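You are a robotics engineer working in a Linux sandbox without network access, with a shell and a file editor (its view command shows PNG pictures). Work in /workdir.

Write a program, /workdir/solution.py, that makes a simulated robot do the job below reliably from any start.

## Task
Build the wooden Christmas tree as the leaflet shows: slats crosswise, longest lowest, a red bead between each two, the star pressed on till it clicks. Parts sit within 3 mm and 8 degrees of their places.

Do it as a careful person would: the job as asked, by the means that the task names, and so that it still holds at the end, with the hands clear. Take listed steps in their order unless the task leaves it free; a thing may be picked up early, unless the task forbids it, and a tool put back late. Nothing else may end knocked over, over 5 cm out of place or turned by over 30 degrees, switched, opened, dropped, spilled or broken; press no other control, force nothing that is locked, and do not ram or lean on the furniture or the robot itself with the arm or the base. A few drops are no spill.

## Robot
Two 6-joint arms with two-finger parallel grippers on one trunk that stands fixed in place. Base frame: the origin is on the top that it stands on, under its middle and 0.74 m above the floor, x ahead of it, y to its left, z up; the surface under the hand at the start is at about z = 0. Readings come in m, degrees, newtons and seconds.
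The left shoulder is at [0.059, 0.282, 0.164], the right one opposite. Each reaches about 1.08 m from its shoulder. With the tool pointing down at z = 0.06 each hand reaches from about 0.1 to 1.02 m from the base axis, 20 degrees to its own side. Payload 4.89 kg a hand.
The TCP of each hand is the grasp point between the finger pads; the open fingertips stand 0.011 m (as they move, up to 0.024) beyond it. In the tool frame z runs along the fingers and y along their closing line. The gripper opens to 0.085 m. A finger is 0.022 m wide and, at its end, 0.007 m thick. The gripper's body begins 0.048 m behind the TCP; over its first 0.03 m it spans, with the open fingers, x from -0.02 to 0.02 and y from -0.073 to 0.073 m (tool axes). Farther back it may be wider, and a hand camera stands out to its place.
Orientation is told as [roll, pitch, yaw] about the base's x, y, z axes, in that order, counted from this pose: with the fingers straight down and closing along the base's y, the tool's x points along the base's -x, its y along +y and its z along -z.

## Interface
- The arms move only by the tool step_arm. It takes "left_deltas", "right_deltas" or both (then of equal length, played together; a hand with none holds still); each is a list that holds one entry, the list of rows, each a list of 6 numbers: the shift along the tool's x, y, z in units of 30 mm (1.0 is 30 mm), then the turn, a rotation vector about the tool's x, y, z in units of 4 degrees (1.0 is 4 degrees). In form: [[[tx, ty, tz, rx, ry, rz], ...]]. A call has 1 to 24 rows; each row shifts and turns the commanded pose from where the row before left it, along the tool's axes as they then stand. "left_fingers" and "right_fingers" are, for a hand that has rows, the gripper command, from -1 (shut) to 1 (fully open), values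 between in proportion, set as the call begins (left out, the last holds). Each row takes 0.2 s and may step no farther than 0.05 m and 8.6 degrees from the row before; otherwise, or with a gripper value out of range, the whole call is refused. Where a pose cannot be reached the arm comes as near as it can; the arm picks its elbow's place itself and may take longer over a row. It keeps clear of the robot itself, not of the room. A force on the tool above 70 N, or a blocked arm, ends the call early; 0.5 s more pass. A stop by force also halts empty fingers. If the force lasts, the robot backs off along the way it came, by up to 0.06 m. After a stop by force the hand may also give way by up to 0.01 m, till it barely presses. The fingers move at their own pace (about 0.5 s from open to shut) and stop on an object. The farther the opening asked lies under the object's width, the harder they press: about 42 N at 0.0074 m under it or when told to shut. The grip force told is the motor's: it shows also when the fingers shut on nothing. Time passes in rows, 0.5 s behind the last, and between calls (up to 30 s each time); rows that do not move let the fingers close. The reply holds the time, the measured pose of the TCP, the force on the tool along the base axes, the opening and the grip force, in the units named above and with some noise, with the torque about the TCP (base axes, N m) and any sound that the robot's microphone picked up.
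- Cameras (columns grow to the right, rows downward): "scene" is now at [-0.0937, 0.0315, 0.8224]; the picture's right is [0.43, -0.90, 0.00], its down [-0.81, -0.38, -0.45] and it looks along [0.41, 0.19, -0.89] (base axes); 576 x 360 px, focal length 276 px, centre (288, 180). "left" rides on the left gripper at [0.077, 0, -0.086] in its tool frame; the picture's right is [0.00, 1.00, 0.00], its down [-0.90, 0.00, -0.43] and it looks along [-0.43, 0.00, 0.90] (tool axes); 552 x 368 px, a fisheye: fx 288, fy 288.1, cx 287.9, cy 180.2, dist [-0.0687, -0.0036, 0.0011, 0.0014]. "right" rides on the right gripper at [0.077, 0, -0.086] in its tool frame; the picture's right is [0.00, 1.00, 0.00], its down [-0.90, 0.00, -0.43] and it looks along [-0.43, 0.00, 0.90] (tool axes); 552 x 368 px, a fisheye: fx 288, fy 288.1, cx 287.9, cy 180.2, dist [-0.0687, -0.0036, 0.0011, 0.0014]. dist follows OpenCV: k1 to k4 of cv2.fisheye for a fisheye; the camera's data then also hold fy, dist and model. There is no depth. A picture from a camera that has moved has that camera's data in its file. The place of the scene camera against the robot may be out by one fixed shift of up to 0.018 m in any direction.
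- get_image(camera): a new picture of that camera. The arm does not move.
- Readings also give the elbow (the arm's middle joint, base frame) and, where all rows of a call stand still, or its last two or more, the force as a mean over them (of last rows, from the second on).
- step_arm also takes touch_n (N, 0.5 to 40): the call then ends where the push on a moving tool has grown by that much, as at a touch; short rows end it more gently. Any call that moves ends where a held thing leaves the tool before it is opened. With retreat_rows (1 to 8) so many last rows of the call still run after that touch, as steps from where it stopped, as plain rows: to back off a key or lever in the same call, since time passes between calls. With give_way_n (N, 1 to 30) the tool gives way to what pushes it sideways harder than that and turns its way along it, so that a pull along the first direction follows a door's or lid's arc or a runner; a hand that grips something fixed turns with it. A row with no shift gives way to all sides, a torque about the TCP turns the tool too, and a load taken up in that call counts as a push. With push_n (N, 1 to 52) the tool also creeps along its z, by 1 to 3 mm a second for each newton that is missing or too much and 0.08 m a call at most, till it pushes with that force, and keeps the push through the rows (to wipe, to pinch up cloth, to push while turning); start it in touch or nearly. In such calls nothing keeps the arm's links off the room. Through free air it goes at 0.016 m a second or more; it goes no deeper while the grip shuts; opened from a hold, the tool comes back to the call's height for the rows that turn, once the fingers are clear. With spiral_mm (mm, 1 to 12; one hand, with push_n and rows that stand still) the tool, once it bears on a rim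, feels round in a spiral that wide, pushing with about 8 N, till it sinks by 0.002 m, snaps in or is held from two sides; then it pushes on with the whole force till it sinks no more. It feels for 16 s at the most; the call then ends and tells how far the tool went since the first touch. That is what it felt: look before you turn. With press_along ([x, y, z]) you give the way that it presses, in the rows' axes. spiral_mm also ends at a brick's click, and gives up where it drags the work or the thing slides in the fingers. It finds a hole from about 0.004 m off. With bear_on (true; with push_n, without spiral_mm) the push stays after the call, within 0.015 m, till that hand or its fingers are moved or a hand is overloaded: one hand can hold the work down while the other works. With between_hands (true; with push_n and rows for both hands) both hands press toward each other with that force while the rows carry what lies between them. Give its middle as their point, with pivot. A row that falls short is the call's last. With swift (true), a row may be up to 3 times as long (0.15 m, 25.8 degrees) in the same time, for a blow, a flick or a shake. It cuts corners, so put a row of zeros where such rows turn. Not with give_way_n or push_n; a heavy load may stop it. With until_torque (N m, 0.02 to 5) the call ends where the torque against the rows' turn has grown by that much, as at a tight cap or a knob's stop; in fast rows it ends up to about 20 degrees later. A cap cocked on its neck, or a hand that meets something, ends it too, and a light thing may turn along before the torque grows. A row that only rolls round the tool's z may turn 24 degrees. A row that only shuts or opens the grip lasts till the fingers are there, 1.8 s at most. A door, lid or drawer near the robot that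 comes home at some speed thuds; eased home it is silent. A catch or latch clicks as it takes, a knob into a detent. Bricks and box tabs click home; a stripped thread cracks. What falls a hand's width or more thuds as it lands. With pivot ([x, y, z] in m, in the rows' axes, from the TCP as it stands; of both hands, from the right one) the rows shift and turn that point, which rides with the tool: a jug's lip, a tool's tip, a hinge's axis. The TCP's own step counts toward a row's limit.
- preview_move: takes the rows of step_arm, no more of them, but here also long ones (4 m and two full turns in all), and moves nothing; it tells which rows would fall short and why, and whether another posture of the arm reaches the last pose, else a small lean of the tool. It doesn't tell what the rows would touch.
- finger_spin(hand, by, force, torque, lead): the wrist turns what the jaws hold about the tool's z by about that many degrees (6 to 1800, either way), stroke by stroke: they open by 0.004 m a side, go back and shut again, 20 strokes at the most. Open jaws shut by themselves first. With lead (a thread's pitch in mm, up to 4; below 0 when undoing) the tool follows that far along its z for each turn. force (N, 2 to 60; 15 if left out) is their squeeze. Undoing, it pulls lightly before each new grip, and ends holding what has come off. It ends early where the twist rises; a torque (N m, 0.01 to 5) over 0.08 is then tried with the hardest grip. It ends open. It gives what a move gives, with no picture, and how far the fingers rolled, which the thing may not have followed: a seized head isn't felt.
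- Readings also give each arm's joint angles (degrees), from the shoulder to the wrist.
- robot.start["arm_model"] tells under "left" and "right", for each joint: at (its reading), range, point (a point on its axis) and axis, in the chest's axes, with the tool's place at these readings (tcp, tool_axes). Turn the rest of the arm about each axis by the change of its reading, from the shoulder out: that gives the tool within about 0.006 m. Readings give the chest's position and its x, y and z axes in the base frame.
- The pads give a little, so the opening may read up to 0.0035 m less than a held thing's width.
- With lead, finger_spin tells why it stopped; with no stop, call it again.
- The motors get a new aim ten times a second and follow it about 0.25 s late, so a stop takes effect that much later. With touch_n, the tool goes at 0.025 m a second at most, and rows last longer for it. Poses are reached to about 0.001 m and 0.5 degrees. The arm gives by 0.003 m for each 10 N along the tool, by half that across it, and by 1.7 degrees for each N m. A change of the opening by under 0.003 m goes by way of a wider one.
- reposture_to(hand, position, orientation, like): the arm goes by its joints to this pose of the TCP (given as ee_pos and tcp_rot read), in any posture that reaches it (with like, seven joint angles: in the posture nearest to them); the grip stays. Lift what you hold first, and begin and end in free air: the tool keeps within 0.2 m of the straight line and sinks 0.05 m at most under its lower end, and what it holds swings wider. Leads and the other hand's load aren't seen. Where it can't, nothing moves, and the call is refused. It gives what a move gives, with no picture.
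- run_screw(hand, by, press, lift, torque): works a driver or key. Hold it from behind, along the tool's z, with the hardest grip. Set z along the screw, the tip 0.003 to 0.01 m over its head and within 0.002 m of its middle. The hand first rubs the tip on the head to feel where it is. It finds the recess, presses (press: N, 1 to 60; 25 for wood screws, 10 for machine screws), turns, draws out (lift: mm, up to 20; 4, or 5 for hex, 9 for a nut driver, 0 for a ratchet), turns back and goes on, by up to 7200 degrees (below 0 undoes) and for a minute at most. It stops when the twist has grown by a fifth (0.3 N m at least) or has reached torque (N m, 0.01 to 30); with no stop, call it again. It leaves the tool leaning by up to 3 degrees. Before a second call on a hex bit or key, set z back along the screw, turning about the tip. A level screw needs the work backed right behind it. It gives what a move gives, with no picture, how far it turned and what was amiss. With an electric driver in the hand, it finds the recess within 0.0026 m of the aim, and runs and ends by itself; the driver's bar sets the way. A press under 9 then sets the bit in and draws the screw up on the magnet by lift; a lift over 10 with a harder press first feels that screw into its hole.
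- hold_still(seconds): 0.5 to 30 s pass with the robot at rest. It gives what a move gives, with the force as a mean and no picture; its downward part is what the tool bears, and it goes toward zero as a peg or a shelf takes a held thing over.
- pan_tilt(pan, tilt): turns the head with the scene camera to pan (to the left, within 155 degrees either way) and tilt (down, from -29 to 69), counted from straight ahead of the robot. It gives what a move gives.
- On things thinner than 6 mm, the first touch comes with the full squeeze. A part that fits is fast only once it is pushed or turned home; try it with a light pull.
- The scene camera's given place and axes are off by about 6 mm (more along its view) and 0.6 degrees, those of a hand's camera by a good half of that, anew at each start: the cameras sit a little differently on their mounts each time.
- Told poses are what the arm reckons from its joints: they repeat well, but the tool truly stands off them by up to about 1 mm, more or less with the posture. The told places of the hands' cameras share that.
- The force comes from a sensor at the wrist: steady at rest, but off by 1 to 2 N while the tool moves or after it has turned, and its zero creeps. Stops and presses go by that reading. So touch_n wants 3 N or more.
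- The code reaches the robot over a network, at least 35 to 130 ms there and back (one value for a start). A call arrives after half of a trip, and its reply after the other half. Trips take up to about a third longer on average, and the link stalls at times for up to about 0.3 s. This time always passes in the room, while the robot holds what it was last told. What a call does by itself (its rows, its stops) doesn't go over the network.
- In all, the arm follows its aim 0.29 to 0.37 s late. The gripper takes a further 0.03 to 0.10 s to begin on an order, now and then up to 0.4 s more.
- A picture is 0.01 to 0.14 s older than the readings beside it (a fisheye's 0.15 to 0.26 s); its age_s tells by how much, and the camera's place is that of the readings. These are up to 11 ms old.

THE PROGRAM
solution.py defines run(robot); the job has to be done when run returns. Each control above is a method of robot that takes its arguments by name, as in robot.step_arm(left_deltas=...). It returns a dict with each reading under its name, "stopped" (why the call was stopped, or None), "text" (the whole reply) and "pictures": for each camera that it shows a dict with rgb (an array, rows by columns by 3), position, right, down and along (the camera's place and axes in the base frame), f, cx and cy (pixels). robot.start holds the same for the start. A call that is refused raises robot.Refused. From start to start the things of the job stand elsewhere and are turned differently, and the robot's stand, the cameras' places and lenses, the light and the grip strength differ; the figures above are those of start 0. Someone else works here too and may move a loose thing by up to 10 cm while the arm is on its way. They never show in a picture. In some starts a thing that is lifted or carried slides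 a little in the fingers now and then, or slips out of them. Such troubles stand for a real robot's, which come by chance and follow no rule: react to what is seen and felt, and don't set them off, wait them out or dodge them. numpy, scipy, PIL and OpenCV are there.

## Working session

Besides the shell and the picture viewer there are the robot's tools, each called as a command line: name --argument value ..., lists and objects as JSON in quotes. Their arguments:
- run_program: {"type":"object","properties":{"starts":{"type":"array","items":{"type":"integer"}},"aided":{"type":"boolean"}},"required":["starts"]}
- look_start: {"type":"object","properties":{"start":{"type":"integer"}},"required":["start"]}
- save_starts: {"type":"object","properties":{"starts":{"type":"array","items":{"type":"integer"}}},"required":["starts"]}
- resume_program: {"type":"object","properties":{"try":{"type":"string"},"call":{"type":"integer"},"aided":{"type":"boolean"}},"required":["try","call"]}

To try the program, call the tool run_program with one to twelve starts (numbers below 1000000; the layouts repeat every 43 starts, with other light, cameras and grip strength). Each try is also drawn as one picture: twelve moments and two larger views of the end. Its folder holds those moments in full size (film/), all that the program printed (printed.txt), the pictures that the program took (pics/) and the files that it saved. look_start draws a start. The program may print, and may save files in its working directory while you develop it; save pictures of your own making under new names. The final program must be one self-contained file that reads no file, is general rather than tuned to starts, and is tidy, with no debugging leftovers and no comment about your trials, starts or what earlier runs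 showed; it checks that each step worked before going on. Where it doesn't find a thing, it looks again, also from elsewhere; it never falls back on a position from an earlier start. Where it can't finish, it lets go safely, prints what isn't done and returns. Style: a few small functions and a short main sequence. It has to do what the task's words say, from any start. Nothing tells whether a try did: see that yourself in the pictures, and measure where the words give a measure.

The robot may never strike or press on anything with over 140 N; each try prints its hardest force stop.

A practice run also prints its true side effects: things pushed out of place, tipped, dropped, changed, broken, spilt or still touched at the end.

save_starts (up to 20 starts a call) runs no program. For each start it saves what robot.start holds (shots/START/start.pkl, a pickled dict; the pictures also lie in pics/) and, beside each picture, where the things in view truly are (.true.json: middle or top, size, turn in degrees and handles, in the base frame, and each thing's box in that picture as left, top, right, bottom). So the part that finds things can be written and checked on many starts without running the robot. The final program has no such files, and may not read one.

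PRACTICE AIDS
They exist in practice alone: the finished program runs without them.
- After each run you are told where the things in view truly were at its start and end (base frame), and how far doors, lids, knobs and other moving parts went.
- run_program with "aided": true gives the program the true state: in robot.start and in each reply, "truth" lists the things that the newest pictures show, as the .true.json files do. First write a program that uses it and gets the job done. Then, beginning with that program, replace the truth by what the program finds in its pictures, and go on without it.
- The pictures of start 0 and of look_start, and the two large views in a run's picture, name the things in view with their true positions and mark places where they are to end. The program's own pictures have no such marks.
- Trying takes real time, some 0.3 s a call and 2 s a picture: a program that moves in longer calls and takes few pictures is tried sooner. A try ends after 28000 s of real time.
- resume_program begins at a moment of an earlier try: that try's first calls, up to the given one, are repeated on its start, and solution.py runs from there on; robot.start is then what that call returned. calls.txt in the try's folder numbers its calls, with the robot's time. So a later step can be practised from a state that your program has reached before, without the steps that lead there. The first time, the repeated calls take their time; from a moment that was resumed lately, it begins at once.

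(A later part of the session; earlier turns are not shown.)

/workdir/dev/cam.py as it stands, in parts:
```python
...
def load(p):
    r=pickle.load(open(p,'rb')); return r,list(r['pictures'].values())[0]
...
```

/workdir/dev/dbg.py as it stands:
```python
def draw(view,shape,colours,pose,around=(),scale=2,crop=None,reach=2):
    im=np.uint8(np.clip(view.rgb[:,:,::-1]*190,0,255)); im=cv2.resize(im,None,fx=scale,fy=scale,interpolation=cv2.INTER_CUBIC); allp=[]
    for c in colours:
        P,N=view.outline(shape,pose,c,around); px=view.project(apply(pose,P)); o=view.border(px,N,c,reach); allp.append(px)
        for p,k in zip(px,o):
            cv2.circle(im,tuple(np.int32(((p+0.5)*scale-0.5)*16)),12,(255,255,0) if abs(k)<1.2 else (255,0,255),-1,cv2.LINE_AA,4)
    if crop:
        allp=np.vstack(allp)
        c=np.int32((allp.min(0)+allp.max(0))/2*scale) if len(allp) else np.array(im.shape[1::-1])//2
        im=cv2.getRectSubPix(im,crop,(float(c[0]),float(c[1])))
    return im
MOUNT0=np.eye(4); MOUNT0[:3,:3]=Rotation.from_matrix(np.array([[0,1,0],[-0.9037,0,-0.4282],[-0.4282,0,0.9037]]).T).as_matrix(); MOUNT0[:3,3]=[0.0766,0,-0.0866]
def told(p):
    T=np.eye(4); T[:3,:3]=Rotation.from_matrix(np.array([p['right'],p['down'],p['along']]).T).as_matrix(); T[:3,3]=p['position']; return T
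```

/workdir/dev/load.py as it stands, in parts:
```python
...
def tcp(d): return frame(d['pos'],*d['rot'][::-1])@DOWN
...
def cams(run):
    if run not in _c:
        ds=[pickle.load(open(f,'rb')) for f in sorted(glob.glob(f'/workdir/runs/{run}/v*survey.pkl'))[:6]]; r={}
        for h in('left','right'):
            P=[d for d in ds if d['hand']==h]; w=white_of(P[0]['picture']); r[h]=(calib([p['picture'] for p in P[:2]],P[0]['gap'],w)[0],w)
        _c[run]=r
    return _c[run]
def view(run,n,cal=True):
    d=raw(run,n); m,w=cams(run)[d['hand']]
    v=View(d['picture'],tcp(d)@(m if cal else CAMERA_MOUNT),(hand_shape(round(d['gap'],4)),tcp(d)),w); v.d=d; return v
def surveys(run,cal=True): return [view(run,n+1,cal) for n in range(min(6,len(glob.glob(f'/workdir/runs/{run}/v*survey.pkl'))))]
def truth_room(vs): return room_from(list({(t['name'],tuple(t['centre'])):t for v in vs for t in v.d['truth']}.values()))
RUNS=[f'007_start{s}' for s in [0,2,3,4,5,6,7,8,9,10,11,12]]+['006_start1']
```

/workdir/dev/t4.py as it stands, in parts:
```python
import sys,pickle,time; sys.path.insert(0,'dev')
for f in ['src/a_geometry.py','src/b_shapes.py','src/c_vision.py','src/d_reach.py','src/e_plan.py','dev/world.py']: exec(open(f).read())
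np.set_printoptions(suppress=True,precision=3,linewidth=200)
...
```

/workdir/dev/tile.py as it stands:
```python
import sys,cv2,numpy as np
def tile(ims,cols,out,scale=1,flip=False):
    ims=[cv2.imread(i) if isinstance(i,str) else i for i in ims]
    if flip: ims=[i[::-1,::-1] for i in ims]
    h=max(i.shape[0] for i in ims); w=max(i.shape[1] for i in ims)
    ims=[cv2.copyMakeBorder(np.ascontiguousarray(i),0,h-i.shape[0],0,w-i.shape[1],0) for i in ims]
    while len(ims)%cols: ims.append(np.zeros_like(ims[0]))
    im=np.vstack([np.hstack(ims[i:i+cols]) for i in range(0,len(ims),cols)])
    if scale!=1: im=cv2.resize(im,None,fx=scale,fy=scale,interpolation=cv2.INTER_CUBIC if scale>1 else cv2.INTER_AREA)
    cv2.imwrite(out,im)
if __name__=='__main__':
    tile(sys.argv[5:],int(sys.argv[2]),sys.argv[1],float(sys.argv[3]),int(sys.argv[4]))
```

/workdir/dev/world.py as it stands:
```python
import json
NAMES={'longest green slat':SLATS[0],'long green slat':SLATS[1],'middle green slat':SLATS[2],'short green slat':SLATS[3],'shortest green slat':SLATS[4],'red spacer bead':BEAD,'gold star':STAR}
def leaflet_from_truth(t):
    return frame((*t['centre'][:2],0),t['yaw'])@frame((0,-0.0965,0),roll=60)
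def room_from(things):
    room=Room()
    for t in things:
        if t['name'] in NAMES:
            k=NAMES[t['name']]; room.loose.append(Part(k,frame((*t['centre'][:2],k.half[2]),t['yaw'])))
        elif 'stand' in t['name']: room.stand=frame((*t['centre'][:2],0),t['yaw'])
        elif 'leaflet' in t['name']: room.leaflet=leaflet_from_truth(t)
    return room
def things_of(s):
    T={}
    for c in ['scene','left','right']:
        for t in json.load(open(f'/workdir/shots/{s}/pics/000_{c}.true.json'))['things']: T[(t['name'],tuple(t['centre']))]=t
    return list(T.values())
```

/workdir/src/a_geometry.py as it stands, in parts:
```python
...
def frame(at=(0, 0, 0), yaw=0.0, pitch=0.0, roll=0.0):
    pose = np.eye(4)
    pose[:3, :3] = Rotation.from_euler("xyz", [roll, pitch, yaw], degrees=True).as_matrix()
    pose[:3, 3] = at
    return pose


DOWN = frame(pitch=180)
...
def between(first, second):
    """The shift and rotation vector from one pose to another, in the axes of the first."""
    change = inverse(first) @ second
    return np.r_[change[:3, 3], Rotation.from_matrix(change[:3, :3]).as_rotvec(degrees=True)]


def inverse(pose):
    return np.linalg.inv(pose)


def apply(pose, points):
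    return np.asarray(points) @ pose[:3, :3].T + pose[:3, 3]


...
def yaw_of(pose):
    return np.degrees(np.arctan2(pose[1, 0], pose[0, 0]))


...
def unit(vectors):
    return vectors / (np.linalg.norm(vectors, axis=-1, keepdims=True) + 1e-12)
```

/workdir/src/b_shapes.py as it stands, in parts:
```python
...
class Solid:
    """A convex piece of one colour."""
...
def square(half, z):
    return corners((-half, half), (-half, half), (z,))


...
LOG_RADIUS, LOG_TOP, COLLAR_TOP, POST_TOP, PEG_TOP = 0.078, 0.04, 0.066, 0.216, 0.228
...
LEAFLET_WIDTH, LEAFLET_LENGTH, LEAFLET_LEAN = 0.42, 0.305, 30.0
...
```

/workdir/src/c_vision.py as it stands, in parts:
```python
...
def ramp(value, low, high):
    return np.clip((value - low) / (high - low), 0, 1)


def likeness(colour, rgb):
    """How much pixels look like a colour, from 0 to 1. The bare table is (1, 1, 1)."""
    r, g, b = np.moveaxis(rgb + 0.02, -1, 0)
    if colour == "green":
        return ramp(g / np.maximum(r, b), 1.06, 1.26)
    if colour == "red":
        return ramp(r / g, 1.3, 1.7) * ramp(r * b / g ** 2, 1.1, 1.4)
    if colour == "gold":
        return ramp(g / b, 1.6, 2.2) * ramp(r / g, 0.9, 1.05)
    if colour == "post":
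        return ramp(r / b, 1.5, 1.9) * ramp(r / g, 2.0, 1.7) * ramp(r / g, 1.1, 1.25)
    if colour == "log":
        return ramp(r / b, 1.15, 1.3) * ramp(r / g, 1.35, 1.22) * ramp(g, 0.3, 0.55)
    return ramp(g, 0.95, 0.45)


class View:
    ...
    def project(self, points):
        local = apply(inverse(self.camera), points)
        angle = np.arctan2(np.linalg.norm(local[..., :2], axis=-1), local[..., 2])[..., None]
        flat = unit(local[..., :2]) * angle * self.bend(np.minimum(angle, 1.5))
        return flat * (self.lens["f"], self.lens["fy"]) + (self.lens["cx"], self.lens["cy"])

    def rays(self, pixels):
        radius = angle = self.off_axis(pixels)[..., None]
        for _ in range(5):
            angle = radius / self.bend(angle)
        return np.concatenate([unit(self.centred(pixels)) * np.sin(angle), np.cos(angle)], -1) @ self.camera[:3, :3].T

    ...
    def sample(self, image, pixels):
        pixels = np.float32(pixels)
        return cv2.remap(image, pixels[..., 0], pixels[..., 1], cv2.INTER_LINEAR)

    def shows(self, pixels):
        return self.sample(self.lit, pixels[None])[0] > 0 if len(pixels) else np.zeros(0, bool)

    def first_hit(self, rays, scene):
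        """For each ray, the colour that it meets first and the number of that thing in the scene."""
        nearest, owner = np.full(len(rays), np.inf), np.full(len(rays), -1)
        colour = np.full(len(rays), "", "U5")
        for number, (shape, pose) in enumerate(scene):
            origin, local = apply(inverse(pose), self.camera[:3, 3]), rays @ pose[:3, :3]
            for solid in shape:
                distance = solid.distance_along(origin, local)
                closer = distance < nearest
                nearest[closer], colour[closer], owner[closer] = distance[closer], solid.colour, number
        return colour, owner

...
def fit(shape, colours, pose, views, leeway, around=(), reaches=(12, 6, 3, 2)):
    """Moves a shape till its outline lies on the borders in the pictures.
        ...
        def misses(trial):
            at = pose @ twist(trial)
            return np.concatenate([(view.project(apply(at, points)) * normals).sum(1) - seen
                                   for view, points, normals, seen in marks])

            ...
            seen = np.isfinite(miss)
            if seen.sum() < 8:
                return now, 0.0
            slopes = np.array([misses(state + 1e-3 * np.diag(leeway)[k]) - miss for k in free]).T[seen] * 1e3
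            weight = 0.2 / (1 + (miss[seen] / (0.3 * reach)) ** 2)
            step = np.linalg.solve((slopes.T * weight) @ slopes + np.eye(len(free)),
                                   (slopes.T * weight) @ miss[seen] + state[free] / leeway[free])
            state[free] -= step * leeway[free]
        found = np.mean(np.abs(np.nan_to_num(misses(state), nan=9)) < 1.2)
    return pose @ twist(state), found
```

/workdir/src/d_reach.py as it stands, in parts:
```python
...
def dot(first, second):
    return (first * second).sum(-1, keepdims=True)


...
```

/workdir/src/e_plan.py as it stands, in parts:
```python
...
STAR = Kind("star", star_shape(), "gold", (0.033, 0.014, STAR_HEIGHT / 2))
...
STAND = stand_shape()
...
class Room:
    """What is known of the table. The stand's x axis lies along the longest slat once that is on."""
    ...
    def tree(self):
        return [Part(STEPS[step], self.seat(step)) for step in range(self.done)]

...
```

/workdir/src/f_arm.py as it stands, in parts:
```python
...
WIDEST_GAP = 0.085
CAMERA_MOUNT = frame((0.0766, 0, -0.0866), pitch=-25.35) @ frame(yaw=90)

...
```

```bash
cd /workdir && python - <<'E'
s=open('src/c_vision.py').read()
s=s.replace('''        return ramp(r / b, 1.5, 1.9) * ramp(r / g, 2.0, 1.7) * ramp(r / g, 1.1, 1.25)''','''        return ramp(r / b, 1.35, 1.6) * ramp(r / g, 1.75, 1.5) * ramp(r / g, 1.1, 1.2) * ramp(g / b, 2.2, 1.8)''')
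s=s.replace('''        return ramp(r / b, 1.15, 1.3) * ramp(r / g, 1.35, 1.22) * ramp(g, 0.3, 0.55)''','''        return ramp(r / b, 1.08, 1.18) * ramp(r / g, 1.22, 1.14) * ramp(g, 0.35, 0.6)''')
s=s.replace('''        return ramp(g / b, 1.6, 2.2) * ramp(r / g, 0.9, 1.05)''','''        return ramp(g / b, 1.5, 1.9) * ramp(r / g, 0.9, 1.0)''')
s=s.replace('''        return ramp(r / g, 1.3, 1.7) * ramp(r * b / g ** 2, 1.1, 1.4)''','''        return ramp(r / g, 1.2, 1.55) * ramp(r * b / g ** 2, 1.12, 1.4)''')
open('src/c_vision.py','w').write(s)
E
cat > dev/p2.py <<'E'
exec(open('/workdir/dev/load.py').read())
def lk(v):
    out=np.zeros(v.rgb.shape,np.float32)+0.15*v.rgb.mean(2,keepdims=True)
    for c,bgr in dict(green=(0,1,0),red=(0,0,1),gold=(0,1,1),post=(1,0,1),log=(1,0.5,0)).items(): out+=likeness(c,v.rgb)[...,None]*np.float32(bgr)
    return np.uint8(np.clip(out,0,1)*255)
ims=[lk(view('006_start1',n)) for n in (8,10,14,17,19,23,46,61,63)]+[lk(view(r,n)) for r,n in(('007_start0',2),('007_start8',5),('007_start12',2))]
tile(ims,3,'/workdir/dev/a.png',1)
E
OMP_NUM_THREADS=1 python dev/p2.py
```

```text
(no output)
```

View /workdir/dev/a.png

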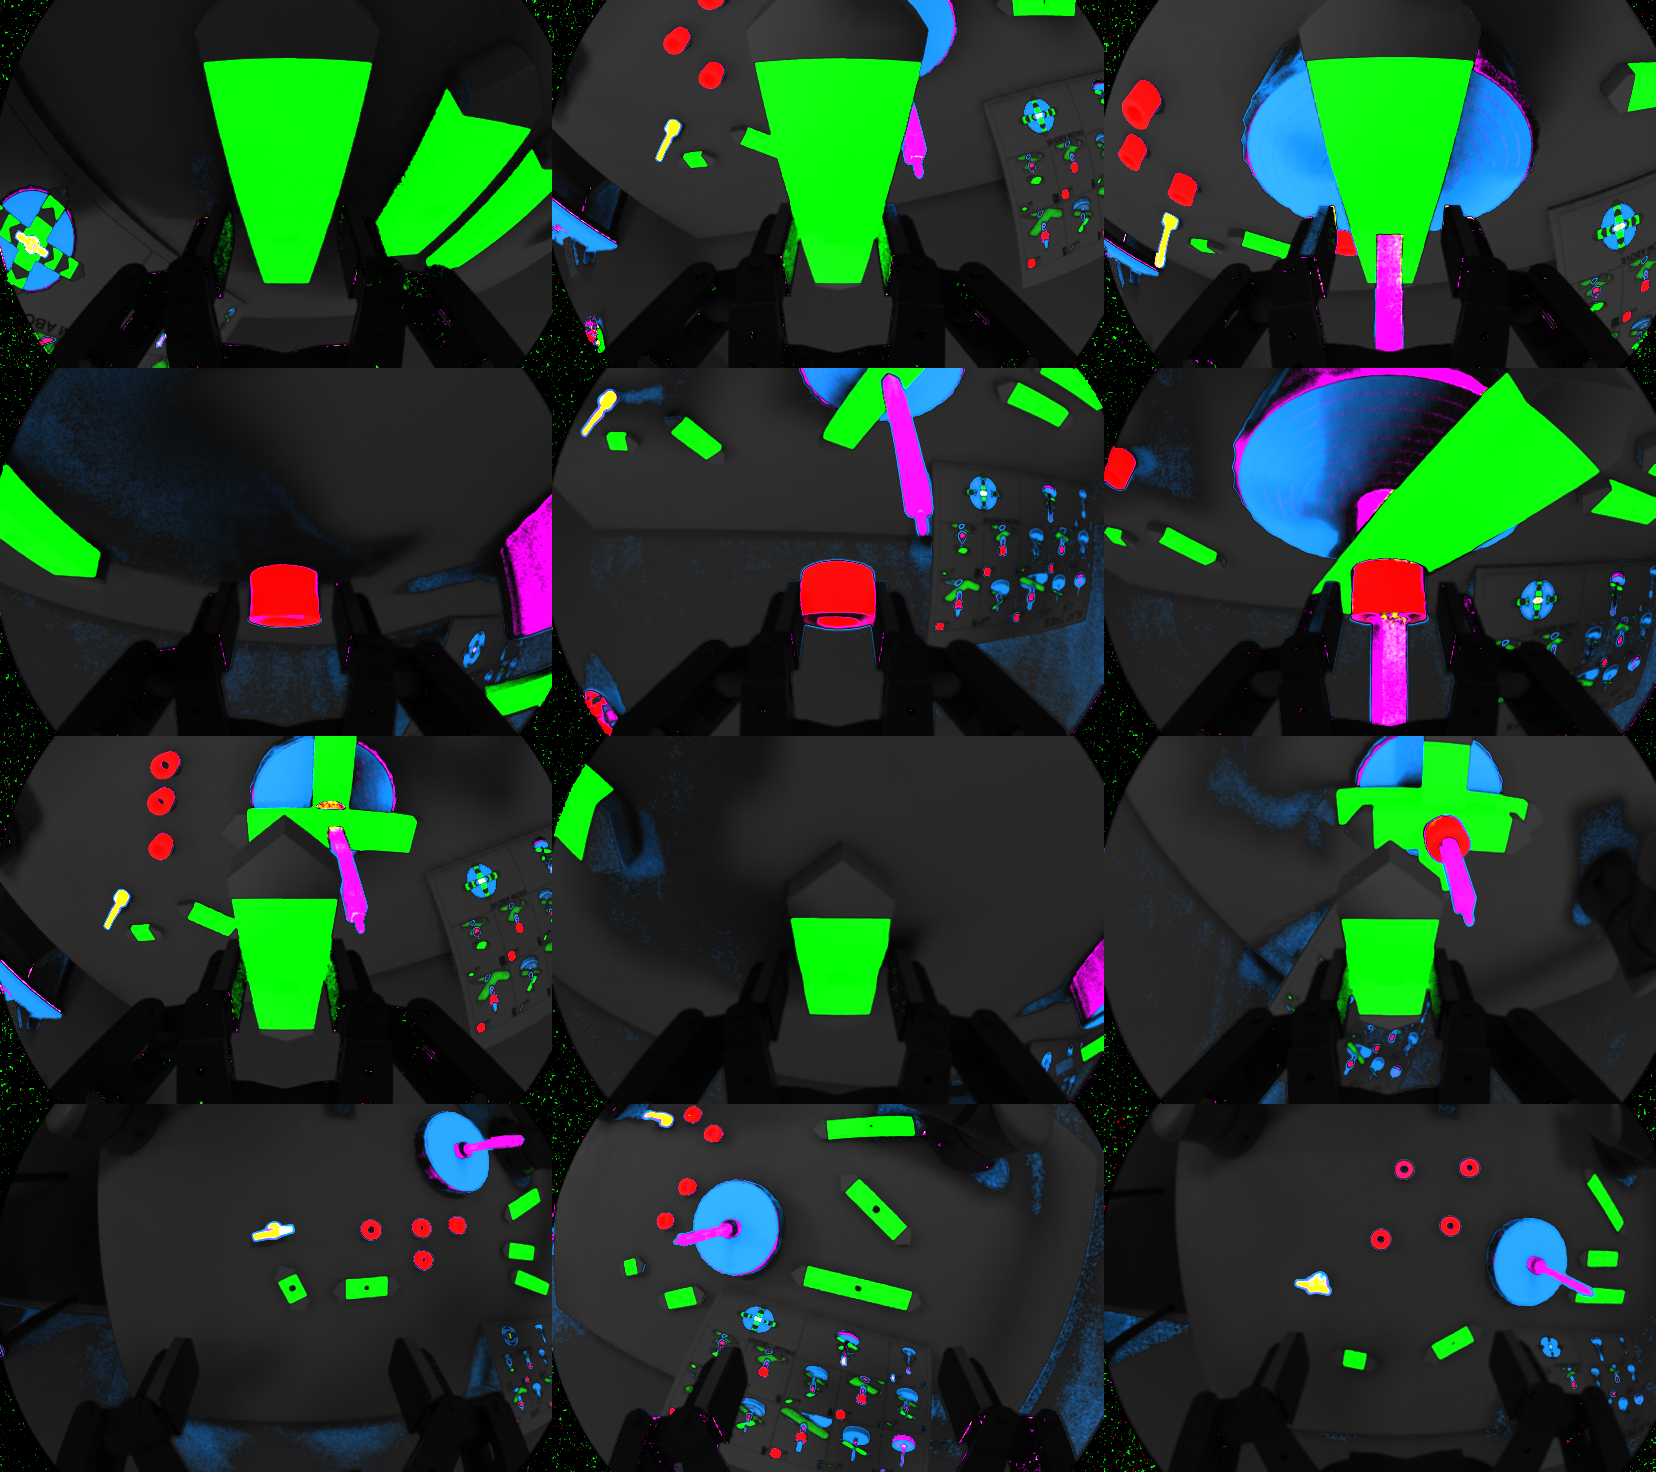

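```bash
cd /workdir && python - <<'E'
s=open('src/c_vision.py').read()
s=s.replace("np.moveaxis(rgb + 0.02, -1, 0)","np.moveaxis(rgb + 0.03, -1, 0)")
s=s.replace("return ramp(g / b, 1.5, 1.9) * ramp(r / g, 0.9, 1.0)","return ramp(g / b, 1.5, 1.9) * ramp(r / g, 0.9, 1.0) * ramp(r / g, 2.0, 1.7)")
s=s.replace('''    def first_hit(self, rays, scene):''','''    def cover(self, scene):
        """A mask of the pixels that these things fill."""
        mask = np.zeros_like(self.lit)
        for shape, pose in scene:
            for solid in shape:
                pixels = self.project(apply(pose, solid.marks()[0]))
                cv2.fillConvexPoly(mask, cv2.convexHull(np.int32(pixels * 8)), 1, shift=3)
        return mask

    def votes(self, colour, around):
        """For each pixel up to 1 for the colour, down to -1 for another, and 0 where something is in the way."""
        hidden = cv2.dilate(self.cover([self.hand, *around]), np.ones((5, 5)))
        return np.float32((2 * likeness(colour, self.rgb) - 1) * self.lit * (1 - hidden))

    def first_hit(self, rays, scene):''')
s=s.replace('''        found = np.mean(np.abs(np.nan_to_num(misses(state), nan=9)) < 1.2)''','''        found = np.mean(np.nan_to_num(1 / (1 + (misses(state) / 1.5) ** 2)))''')
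open('src/c_vision.py','w').write(s.rstrip()+'\n')
E
cat > src/g_find.py <<'E'


# ---------------------------------------------------------------- finding the things

CELL = 0.003
TABLE = np.stack(np.meshgrid(np.arange(-0.06, 0.74, CELL), np.arange(-0.66, 0.86, CELL), indexing="ij"), -1)


def overhead(views, colour, z, around=()):
    """A map of the level at height z, with the mean vote of the views that see each spot."""
    points = np.dstack([TABLE, np.full(TABLE.shape[:2], z)])
    votes = np.array([view.sample(view.votes(colour, around), view.project(points)) for view in views])
    return np.float32(votes.sum(0) / np.maximum((votes != 0).sum(0), 1))


def stencil(solids, pose):
    """The cells that the solids cover, seen from above."""
    corners_of = [apply(pose, solid.corners)[:, 1::-1] / CELL for solid in solids]
    middle = int(np.abs(np.vstack(corners_of)).max()) + 1
    cells = np.zeros((8 * middle + 4, 8 * middle + 4), np.float32)
    for points in corners_of:
        cv2.fillConvexPoly(cells, cv2.convexHull(np.int32(4 * (points + middle) + 2)), 1)
    return cv2.resize(cells, None, fx=0.25, fy=0.25, interpolation=cv2.INTER_AREA)


def summed(votes, cells):
    return cv2.filter2D(votes, -1, cells, borderType=cv2.BORDER_CONSTANT)


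def peak(scores):
    return np.unravel_index(scores.argmax(), scores.shape)


def find_stand(views, room):
    """The pose of the stand with what is built on it, or None."""
    log = stencil(STAND[1:2], frame())
    post = np.mean([overhead(views, "post", z) for z in (0.19, 0.2, 0.21)], axis=0)
    scores = cv2.blur(post, (3, 3)) + summed(overhead(views, "log", LOG_TOP), log / log.sum())
    shape = STAND + [Solid(solid.colour, apply(inverse(room.stand) @ part.pose, solid.corners))
                     for part in room.tree() for solid in part.kind.shape]
    colours = ["post", "green"] if room.done else ["post"]
    pose, _ = fit(shape, ["log", "post"], frame((*TABLE[peak(scores)], 0)), views, (0.005, 0.005, 0, 0, 0, 0), reaches=(6, 3))
    fits = [fit(shape, colours, pose @ frame(yaw=yaw), views, (0.002, 0.002, 0, 0, 0, 10), reaches=(4, 2, 2))
            for yaw in range(0, 180 if room.done else 90, 15)]
    pose, found = max(fits, key=lambda result: result[1])
    print('stand', scores.max(), [(round(yaw_of(p)), round(q, 3)) for p, q in fits])
    return pose if found > 0.5 else None


def landmarks(views):
    """Points in space at which sight lines to the same mark in two pictures meet."""
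    sift, points = cv2.SIFT_create(contrastThreshold=0.02), [np.zeros((0, 3))]
    marks = [sift.detectAndCompute(np.uint8(np.clip(170 * view.rgb.mean(2), 0, 255)),
                                   view.lit * (1 - view.cover([view.hand]))) for view in views]
    for (first, (spots, looks)), (second, (other_spots, other_looks)) in itertools.combinations(zip(views, marks), 2):
        pairs = cv2.BFMatcher(crossCheck=True).match(looks, other_looks)
        one = first.rays(np.array([spots[pair.queryIdx].pt for pair in pairs]))
        two = second.rays(np.array([other_spots[pair.trainIdx].pt for pair in pairs]))
        base, across = second.camera[:3, 3] - first.camera[:3, 3], np.cross(one, two)
        depth = dot(np.cross(base, two), across) / (dot(across, across) + 1e-9)
        meet = (np.abs(unit(across) @ base) < 0.004) & (depth[:, 0] > 0.1)
        points.append((first.camera[:3, 3] + depth * one)[meet])
    return np.vstack(points)


def find_leaflet(views):
    """The leaning board, from the marks printed on it; the origin is the middle of its lower edge."""
    points = landmarks(views)
    points = points[(points[:, 2] > 0.02) & (points[:, 2] < 0.28) & (np.abs(points[:, 0] - 0.5) < 0.25)]
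    best, sheet = None, []
    for yaw in range(-135, -45):
        lean = frame(yaw=yaw, roll=90 - LEAFLET_LEAN)
        depth = points @ lean[:3, 2]
        near = np.abs(depth - depth[:, None]) < 0.004
        if len(points) and near.sum(1).max() > len(sheet):
            best, sheet = lean, points[near[near.sum(1).argmax()]] @ lean[:3, :3]
    print('leaflet', len(points), len(sheet), np.ptp(sheet[:,0]), np.ptp(np.percentile(sheet[:,0],[2,98])))
    if len(sheet) < 15:
        return None
    middle, depth = np.percentile(sheet[:, 0], (2, 98)).mean(), np.median(sheet[:, 2])
    return best @ frame((middle, -depth * best[2, 2] / best[2, 1], depth))
E
cat > dev/p3.py <<'E'
exec(open('/workdir/dev/load.py').read())
for run in RUNS:
  for cal in (True,):
    vs=surveys(run,cal); T=truth_room(vs); t=time.time()
    for sub in (vs[:3],vs):
        p=find_stand(sub,Room()); print(run,cal,len(sub),(p-T.stand)[:2,3]*1000,'yaw %.1f'%((yaw_of(p)-yaw_of(T.stand)+45)%90-45),'%.1fs'%(time.time()-t)); t=time.time()
    L=find_leaflet(vs)
    if T.leaflet is not None: print('   leaflet',between(T.leaflet,L)*([1000]*3+[1]*3),'%.1fs'%(time.time()-t))
E
OMP_NUM_THREADS=1 python dev/p3.py
```

```text
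stand 1.7440505 [(-1, np.float64(0.851)), (5, np.float64(0.853)), (29, np.float64(0.749)), (54, np.float64(0.686)), (72, np.float64(0.82)), (81, np.float64(0.845))]
007_start0 True 3 [-4.64  1.28] yaw 8.9 0.6s
stand 1.6967206 [(-3, np.float64(0.825)), (1, np.float64(0.819)), (33, np.float64(0.743)), (37, np.float64(0.714)), (70, np.float64(0.797)), (79, np.float64(0.816))]
007_start0 True 5 [-2.58 -1.52] yaw 0.6 0.9s
leaflet 49 25 0.12940771174817733 0.1172767638294861
stand 1.7351756 [(-8, np.float64(0.624)), (26, np.float64(0.838)), (27, np.float64(0.841)), (28, np.float64(0.845)), (29, np.float64(0.847)), (80, np.float64(0.628))]
007_start2 True 3 [-0.    0.42] yaw -1.7 0.7s
stand 1.6658429 [(26, np.float64(0.869)), (27, np.float64(0.871)), (27, np.float64(0.867)), (28, np.float64(0.863)), (29, np.float64(0.86)), (92, np.float64(0.688))]
007_start2 True 6 [ 0.36 -0.27] yaw -4.1 1.2s
leaflet 351 199 0.9017851129898993 0.24618798451363094
   leaflet [78.76 -0.53  0.92  0.   -0.87 -0.5 ] 0.3s
stand 1.7574701 [(-13, np.float64(0.778)), (-12, np.float64(0.789)), (28, np.float64(0.633)), (34, np.float64(0.632)), (74, np.float64(0.778)), (76, np.float64(0.783))]
007_start3 True 3 [-0.08 -0.76] yaw 0.2 0.7s
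stand 1.7383118 [(-15, np.float64(0.753)), (-13, np.float64(0.758)), (38, np.float64(0.661)), (40, np.float64(0.663)), (73, np.float64(0.76)), (74, np.float64(0.755))]
007_start3 True 6 [-1.23 -2.21] yaw -5.1 1.3s
leaflet 379 231 0.36934395938710396 0.28619138114489084
   leaflet [31.66 -1.92  3.33  0.   -0.    0.  ] 0.3s
stand 1.7638535 [(-21, np.float64(0.723)), (9, np.float64(0.562)), (58, np.float64(0.781)), (59, np.float64(0.78)), (60, np.float64(0.783)), (61, np.float64(0.789))]
007_start4 True 3 [-0.86 -1.29] yaw 5.6 0.7s
stand 1.7479393 [(-24, np.float64(0.713)), (40, np.float64(0.643)), (55, np.float64(0.755)), (56, np.float64(0.767)), (58, np.float64(0.758)), (59, np.float64(0.754))]
007_start4 True 6 [-0.71 -1.59] yaw 0.8 1.5s
leaflet 501 331 0.5722910403040838 0.3681139524551995
   leaflet [-5.73 -1.14  1.97  0.   -0.   -0.  ] 0.4s
stand 1.7443541 [(3, np.float64(0.754)), (5, np.float64(0.755)), (7, np.float64(0.745)), (52, np.float64(0.665)), (54, np.float64(0.677)), (92, np.float64(0.744))]
007_start5 True 3 [-0.58 -0.58] yaw -2.1 0.7s
stand 1.7553613 [(6, np.float64(0.742)), (7, np.float64(0.746)), (6, np.float64(0.744)), (51, np.float64(0.633)), (53, np.float64(0.629)), (95, np.float64(0.747))]
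007_start5 True 6 [-0.29 -0.39] yaw -1.8 1.4s
leaflet 439 275 0.36358665316857997 0.3330900240832396
   leaflet [ 3.37 -0.08  0.14  0.   -0.   -0.  ] 0.3s
stand 1.745675 [(10, np.float64(0.803)), (15, np.float64(0.805)), (18, np.float64(0.801)), (49, np.float64(0.697)), (65, np.float64(0.717)), (92, np.float64(0.792))]
007_start6 True 3 [-1.81  0.76] yaw 3.7 0.7s
stand 1.7213864 [(14, np.float64(0.799)), (18, np.float64(0.799)), (20, np.float64(0.797)), (27, np.float64(0.78)), (72, np.float64(0.66)), (98, np.float64(0.784))]
007_start6 True 6 [-2.    0.35] yaw 6.6 1.6s
leaflet 274 168 0.3008986681610669 0.24731045647423006
   leaflet [52.15 -2.86  4.95  0.    0.   -0.  ] 0.4s
stand 1.7877884 [(4, np.float64(0.866)), (5, np.float64(0.86)), (26, np.float64(0.707)), (28, np.float64(0.695)), (92, np.float64(0.862)), (93, np.float64(0.859))]
007_start7 True 3 [ 0.5  -0.16] yaw 1.1 0.7s
stand 1.6312792 [(2, np.float64(0.716)), (4, np.float64(0.712)), (17, np.float64(0.643)), (29, np.float64(0.606)), (73, np.float64(0.646)), (86, np.float64(0.717))]
007_start7 True 6 [-1.18  3.31] yaw -6.7 1.2s
leaflet 401 283 0.35249892215036505 0.23201593471492954
   leaflet [57.93 -1.77  3.07  0.   -0.   -0.  ] 0.5s
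stand 1.7667438 [(-3, np.float64(0.761)), (-5, np.float64(0.774)), (2, np.float64(0.746)), (44, np.float64(0.597)), (61, np.float64(0.642)), (86, np.float64(0.77))]
007_start8 True 3 [-2.99  0.72] yaw -4.2 0.7s
stand 1.6950331 [(5, np.float64(0.674)), (6, np.float64(0.675)), (13, np.float64(0.649)), (41, np.float64(0.579)), (80, np.float64(0.649)), (86, np.float64(0.69))]
007_start8 True 6 [-0.97  2.42] yaw -2.9 1.3s
leaflet 791 480 0.4113884894848917 0.37515523325253625
   leaflet [ 1.55 -2.09  3.61  0.    0.    0.  ] 0.5s
stand 1.7245777 [(-9, np.float64(0.831)), (-7, np.float64(0.829)), (-5, np.float64(0.824)), (55, np.float64(0.684)), (76, np.float64(0.819)), (78, np.float64(0.821))]
007_start9 True 3 [-1.13 -0.03] yaw -4.8 0.7s
stand 1.597909 [(-8, np.float64(0.81)), (-5, np.float64(0.809)), (7, np.float64(0.783)), (72, np.float64(0.779)), (76, np.float64(0.805)), (78, np.float64(0.803))]
007_start9 True 6 [-0.66  0.31] yaw -4.4 1.4s
leaflet 362 170 0.3671088096103702 0.3379817917606132
   leaflet [ 9.22 -1.6   2.77  0.   -0.87 -0.5 ] 0.4s
stand 1.8036201 [(8, np.float64(0.847)), (9, np.float64(0.852)), (10, np.float64(0.844)), (57, np.float64(0.723)), (60, np.float64(0.738)), (63, np.float64(0.734))]
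007_start10 True 3 [-0.65 -0.59] yaw -7.3 0.7s
stand 1.7565193 [(11, np.float64(0.84)), (13, np.float64(0.841)), (14, np.float64(0.841)), (15, np.float64(0.837)), (73, np.float64(0.683)), (88, np.float64(0.754))]
007_start10 True 6 [-0.52 -1.03] yaw -3.4 1.4s
leaflet 311 177 0.3378176194019191 0.2700608927180489
   leaflet [38.23 -1.75  3.03 -0.   -0.87 -0.5 ] 0.4s
stand 1.7472242 [(-7, np.float64(0.812)), (4, np.float64(0.74)), (5, np.float64(0.74)), (79, np.float64(0.806)), (79, np.float64(0.805)), (81, np.float64(0.807))]
007_start11 True 3 [-1.09 -2.36] yaw 3.7 0.6s
stand 1.5091497 [(-10, np.float64(0.785)), (-6, np.float64(0.769)), (4, np.float64(0.715)), (78, np.float64(0.785)), (79, np.float64(0.791)), (80, np.float64(0.79))]
007_start11 True 6 [-0.81 -0.53] yaw 0.1 1.3s
leaflet 513 282 0.39758555221318315 0.36223490036158
   leaflet [ 2.01 -0.35  0.6   0.   -0.   -0.  ] 0.5s
stand 1.7348266 [(-17, np.float64(0.772)), (-16, np.float64(0.768)), (-1, np.float64(0.672)), (74, np.float64(0.801)), (73, np.float64(0.785)), (72, np.float64(0.784))]
007_start12 True 3 [-1.67 -2.17] yaw -4.1 0.7s
stand 1.6575329 [(-15, np.float64(0.706)), (5, np.float64(0.568)), (15, np.float64(0.572)), (72, np.float64(0.713)), (73, np.float64(0.713)), (74, np.float64(0.711))]
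007_start12 True 6 [-0.38  0.49] yaw -4.8 1.2s
leaflet 301 176 0.342029713884207 0.2668500893501218
   leaflet [26.64 -0.14  0.25  0.    0.87  0.5 ] 0.4s
stand 1.7427104 [(-18, np.float64(0.807)), (18, np.float64(0.7)), (20, np.float64(0.701)), (65, np.float64(0.81)), (67, np.float64(0.816)), (68, np.float64(0.812))]
006_start1 True 3 [-3.33 -0.34] yaw -0.1 0.6s
stand 1.727112 [(-16, np.float64(0.73)), (13, np.float64(0.684)), (17, np.float64(0.666)), (65, np.float64(0.727)), (70, np.float64(0.73)), (72, np.float64(0.732))]
006_start1 True 6 [-3.16 -1.04] yaw 5.3 1.6s
leaflet 412 122 0.4127332685118235 0.38919910945075276
   leaflet [-5.8   2.91 -5.04  0.    0.   -0.  ] 0.4s
```

```bash
cd /workdir && python - <<'E'
s=open('src/g_find.py').read()
s=s.replace("    print('stand', scores.max(), [(round(yaw_of(p)), round(q, 3)) for p, q in fits])\n","")
s=s.replace("    print('leaflet', len(points), len(sheet), np.ptp(sheet[:,0]), np.ptp(np.percentile(sheet[:,0],[2,98])))\n","")
s=s.replace("middle, depth = np.percentile(sheet[:, 0], (2, 98)).mean(), np.median(sheet[:, 2])","middle, depth = np.percentile(sheet[:, 0], 96) - 0.175, np.median(sheet[:, 2])")
open('src/g_find.py','w').write(s)
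E
cat > dev/p3.py <<'E'
exec(open('/workdir/dev/load.py').read())
for run in RUNS:
    vs=surveys(run); T=room_from(things_of(int(run.split('start')[1]))); t=time.time()
    for sub in (vs[:5],vs):
        L=find_leaflet(sub); print(between(T.leaflet,L)*([1000]*3+[1]*3),end='  ')
    print()
    # calibration benefit
    for cal in (True,False):
        vs=surveys(run,cal); E=[]
        for v in vs:
            for p in T.loose:
                if p.kind is not STAR and v.shows(v.project(p.pose[None,:3,3]))[0] and np.linalg.norm(v.camera[:2,3]-p.pose[:2,3])<0.25:
                    q,f=fit(p.kind.shape,[p.kind.colour],p.pose,[v],(0.005,0.005,0,0,0,3),reaches=(5,3,2))
                    if f>0.6: E.append((q-p.pose)[:2,3]*1000)
        print('      cal',cal,len(E),np.sqrt(np.mean(np.square(E),0)),end='')
    print()
E
OMP_NUM_THREADS=1 python dev/p3.py
```

```text
[ 2.35 -1.7   2.94  0.    0.87  0.5 ]  [ 2.35 -1.7   2.94  0.    0.87  0.5 ]  
      cal True 23 [3.86 2.48]      cal False 23 [3.28 3.26]
[24.19 -2.37  4.11  0.    1.73  1.  ]  [15.19  0.02 -0.04  0.   -0.87 -0.5 ]  
      cal True 25 [0.74 1.51]      cal False 25 [1.2  1.33]
[-1.31 -2.07  3.59  0.   -0.87 -0.5 ]  [-0.89 -1.92  3.33  0.   -0.    0.  ]  
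      cal True 25 [2.36 2.2 ]      cal False 25 [3.9  6.27]
[-6.9  -0.91  1.58 -0.   -0.87 -0.5 ]  [-3.3  -1.14  1.97  0.   -0.   -0.  ]  
      cal True 25 [1.6  1.45]      cal False 25 [2.27 3.92]
[-4.63  1.97 -3.42  0.   -0.87 -0.5 ]  [-15.85  -0.08   0.14   0.    -0.    -0.  ]  
      cal True 26 [1.53 2.05]      cal False 26 [2.47 2.33]
[-4.49 -2.53  4.38  0.    0.   -0.  ]  [-2.73 -2.86  4.95  0.    0.   -0.  ]  
      cal True 26 [2.79 0.64]      cal False 26 [2.25 1.96]
[-0.57 -2.31  4.01  0.   -0.   -0.  ]  [-2.51 -1.77  3.07  0.   -0.   -0.  ]  
      cal True 24 [1.81 0.98]      cal False 24 [3.76 3.5 ]
[ 3.57 -3.77  6.53  0.   -0.87 -0.5 ]  [ 8.14 -2.09  3.61  0.    0.    0.  ]  
      cal True 22 [2.97 1.31]      cal False 21 [6.06 2.3 ]
[ 5.19 -5.47  9.48  0.    1.73  1.  ]  [-3.43 -1.49  2.58  0.   -0.87 -0.5 ]  
      cal True 26 [1.91 1.12]      cal False 25 [3.32 4.82]
[-1.06 -1.67  2.89  0.   -1.73 -1.  ]  [-8.24 -1.34  2.33 -0.   -0.87 -0.5 ]  
      cal True 21 [1.54 1.38]      cal False 21 [3.   0.78]
[-8.27 -0.4   0.7   0.    0.87  0.5 ]  [-6.29 -0.35  0.6   0.   -0.   -0.  ]  
      cal True 23 [2.86 3.17]      cal False 22 [6.48 4.84]
[-16.17   1.22  -2.11   0.     0.     0.  ]  [-20.1   -0.55   0.96   0.     0.87   0.5 ]  
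      cal True 25 [1.61 1.46]      cal False 26 [1.58 3.23]
[-20.9    2.65  -4.59   0.    -4.33  -2.5 ]  [12.25  2.91 -5.04  0.    0.   -0.  ]  
      cal True 20 [3.49 1.96]      cal False 21 [6.89 4.59]
```

```bash
cd /workdir && cat > dev/p4.py <<'E'
exec(open('/workdir/dev/load.py').read())
A=[]
for run in RUNS:
    vs=surveys(run); T=room_from(things_of(int(run.split('start')[1])))
    for h,sub in(('right',vs[:3]),('left',vs[3:])):
        m=between(CAMERA_MOUNT,cams(run)[h][0])*([1000]*3+[1]*3); t=np.mean([between(tcp(v.d)@CAMERA_MOUNT,told(v.lens)) for v in sub],0)*([1000]*3+[1]*3); E=[]
        for v in sub:
            for p in T.loose:
                if p.kind is not STAR and v.shows(v.project(p.pose[None,:3,3]))[0] and np.linalg.norm(v.camera[:2,3]-p.pose[:2,3])<0.25:
                    q,f=fit(p.kind.shape,[p.kind.colour],p.pose,[v],(0.005,0.005,0,0,0,3),reaches=(5,3,2))
                    if f>0.6: E.append((q-p.pose)[:2,3]*1000)
        A.append(np.r_[m,np.mean(E,0)])
        if len(A)<7: print(run,h,'cal',m,'told',t,'err',np.mean(E,0),v.lens['f'],v.lens['cx'],v.lens['cy'])
A=np.array(A); print(A.mean(0),A.std(0)); print(np.corrcoef(A.T)[6:,:6])
E
OMP_NUM_THREADS=1 python dev/p4.py
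```

```text
007_start0 right cal [-2.34 -2.07  4.32  0.13 -0.11 -0.01] told [ 1.33 -0.17  0.29 -0.1   0.05  0.04] err [-5.55 -1.87] 288.0 287.9 180.2
007_start0 left cal [ 0.41 -0.84 -4.89 -0.04  0.1   0.15] told [ 0.19 -0.29 -0.19 -0.08  0.01 -0.04] err [ 0.39 -2.78] 288.0 287.9 180.2
007_start2 right cal [ 1.06  0.27  0.44 -0.01 -0.07 -0.44] told [-1.15  0.25  0.16 -0.11 -0.05 -0.01] err [-0.79  0.65] 288.0 287.9 180.2
007_start2 left cal [-0.82 -0.71  0.46  0.04 -0.01  0.02] told [-0.02 -0.19 -0.2  -0.1  -0.03 -0.04] err [-0.18 -2.06] 288.0 287.9 180.2
007_start3 right cal [ 3.29  0.47 -6.58 -0.12  0.22  0.13] told [ 1.46 -0.89  0.01 -0.07 -0.07 -0.02] err [-0.92 -1.63] 288.0 287.9 180.2
007_start3 left cal [-0.41  1.68  1.68 -0.06  0.04  0.16] told [ 0.16 -0.21 -0.34 -0.05 -0.03  0.03] err [-3.48 -2.65] 288.0 287.9 180.2
[-0.09  0.06  0.73  0.    0.02  0.03 -1.85 -1.04] [1.68 1.86 3.02 0.09 0.1  0.16 1.44 1.3 ]
[[-0.08 -0.33 -0.45  0.11 -0.06 -0.02]
 [ 0.03 -0.24  0.17  0.31 -0.33 -0.52]]
```

```bash
cd /workdir && cat > dev/p5.py <<'E'
exec(open('/workdir/dev/load.py').read())
for s in range(6):
    d=pickle.load(open(f'shots/{s}/start.pkl','rb'))
    print(s,*[between(frame(d[h+'_ee_pos'],*d[h+'_tcp_rot'][::-1])@DOWN@CAMERA_MOUNT,told(d['pictures'][h]))*([1000]*3+[1]*3) for h in('left','right')])
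for run in RUNS[:2]:
    for v in surveys(run): print(v.d['hand'],between(tcp(v.d)@CAMERA_MOUNT,told(v.lens))*([1000]*3+[1]*3))
for n in range(7,30): 
    v=view('006_start1',n); print(v.d['hand'],v.d['tag'],between(tcp(v.d)@CAMERA_MOUNT,told(v.lens))*([1000]*3+[1]*3),v.lens['age_s'])
E
OMP_NUM_THREADS=1 python dev/p5.py
```

```text
0 [ 0.23 -0.2  -0.39 -0.13 -0.04 -0.03] [ 1.47  0.12  0.32 -0.07  0.07 -0.06]
1 [ 0.1  -0.05 -0.13 -0.09 -0.11  0.04] [-0.15  0.82  0.83 -0.07 -0.11 -0.01]
2 [ 0.1   0.22 -0.23 -0.07 -0.09 -0.07] [-1.1   0.06  0.58 -0.13 -0.08 -0.01]
3 [ 0.33 -0.37 -0.39 -0.14 -0.04  0.04] [ 1.   -0.68 -0.21 -0.08 -0.01 -0.04]
4 [-0.1  -0.34 -0.09 -0.09  0.03 -0.01] [ 0.4  -1.3  -0.29 -0.17  0.01 -0.04]
5 [ 0.25  0.27 -0.09 -0.16  0.02 -0.06] [ 0.3   0.51  0.79 -0.2   0.06 -0.  ]
right [ 1.45 -0.22  0.03 -0.09  0.05  0.02]
right [ 1.3  -0.17  0.25 -0.11  0.06  0.05]
right [ 1.23 -0.11  0.58 -0.1   0.04  0.03]
left [ 0.11 -0.15 -0.15 -0.07  0.01 -0.06]
left [ 0.26 -0.43 -0.24 -0.09  0.   -0.02]
right [-1.4   0.61  0.04 -0.14 -0.09 -0.05]
right [-1.1   0.31  0.27 -0.05  0.01 -0.01]
right [-0.95 -0.16  0.16 -0.14 -0.06  0.03]
left [-0.36  0.07 -0.19 -0.1  -0.07 -0.1 ]
left [-0.15 -0.35 -0.21 -0.1  -0.02 -0.03]
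left [ 0.46 -0.3  -0.19 -0.11 -0.01 -0.01]
left 0_ready [-0.36  0.01 -0.12 -0.08  0.06  0.07] 0.217
left 0_open [-0.15  0.37 -0.12 -0.02 -0.04  0.04] 0.211
left 0_shut [-0.25  0.24 -0.15 -0.03 -0.04  0.05] 0.222
left 0_over0 [ 0.33  0.35  0.33 -0.11 -0.05 -0.06] 0.228
left 0_over1 [ 0.12  0.22  0.13 -0.11 -0.05 -0.07] 0.219
left 0_over2 [ 0.2   0.03  0.04 -0.13 -0.09 -0.1 ] 0.229
left 0_stuck [-0.05  0.19  0.26 -0.13 -0.11 -0.04] 0.225
left 0_seated [ 0.07  0.37  0.18 -0.15 -0.03 -0.07] 0.224
left 0_after [-0.01  0.19  0.09 -0.14 -0.03 -0.06] 0.212
right 1_ready [-0.69  0.04  1.54 -0.04 -0.03  0.01] 0.215
right 1_open [-0.53  0.13  1.26 -0.06 -0.07  0.03] 0.209
right 1_shut [-0.81 -0.09  1.24 -0.06  0.02  0.01] 0.196
right 1_over0 [ 0.07  0.41  1.37 -0.05 -0.09 -0.07] 0.203
right 1_over1 [-0.29  0.35  1.48 -0.04 -0.09 -0.02] 0.194
right 1_over2 [-0.18  0.36  1.26 -0.03 -0.11 -0.03] 0.214
right 1_stuck [-0.14  0.52  1.64 -0.08  0.03 -0.03] 0.196
right 1_seated [-0.31  0.27  1.25 -0.04  0.01 -0.04] 0.214
right 1_after [ 0.07 -0.05  1.72 -0.13  0.01 -0.04] 0.218
left 2_ready [-0.2   0.15  0.3  -0.04 -0.05  0.1 ] 0.227
left 2_open [-0.4  -0.01  0.46 -0.1   0.03  0.1 ] 0.212
left 2_shut [-0.5  -0.01  0.46 -0.13  0.02  0.07] 0.212
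left 2_over0 [-0.06 -0.    0.16 -0.08 -0.04  0.06] 0.199
left 2_over1 [-0.22  0.31  0.15 -0.07  0.04  0.03] 0.209
```

```bash
cd /workdir && sed -i 's/pitch=-25.35/pitch=-25.45/' src/f_arm.py && OMP_NUM_THREADS=1 python dev/p4.py | tail -4 && python - <<'E'
s=open('/workdir/dev/p4.py').read()
s=s.replace("A=[]","""_raw=raw
_l=pickle.load
def ld(f):
    d=_l(f)
    if 'picture' in d: d['picture']['cx']-=0.5; d['picture']['cy']-=0.5
    return d
pickle.load=ld
A=[]""")
open('/tmp/p4b.py','w').write(s)
E
OMP_NUM_THREADS=1 python /tmp/p4b.py | tail -3
```

```text
007_start3 left cal [-0.4   1.51  1.74 -0.05  0.04  0.16] told [ 0.16 -0.21 -0.34  0.05 -0.03  0.03] err [-2.88 -2.51] 288.0 287.9 180.2
[-0.09 -0.11  0.78  0.01  0.02  0.03 -1.24 -0.95] [1.67 1.86 3.02 0.09 0.1  0.16 1.44 1.29]
[[-0.08 -0.33 -0.45  0.11 -0.06 -0.02]
 [ 0.04 -0.25  0.18  0.33 -0.32 -0.52]]
[-0.29 -0.29  0.82  0.02  0.    0.02 -0.68 -0.33] [1.67 1.86 3.02 0.09 0.1  0.15 1.45 1.28]
[[-0.08 -0.33 -0.45  0.12 -0.06 -0.01]
 [ 0.04 -0.25  0.19  0.33 -0.34 -0.55]]
```

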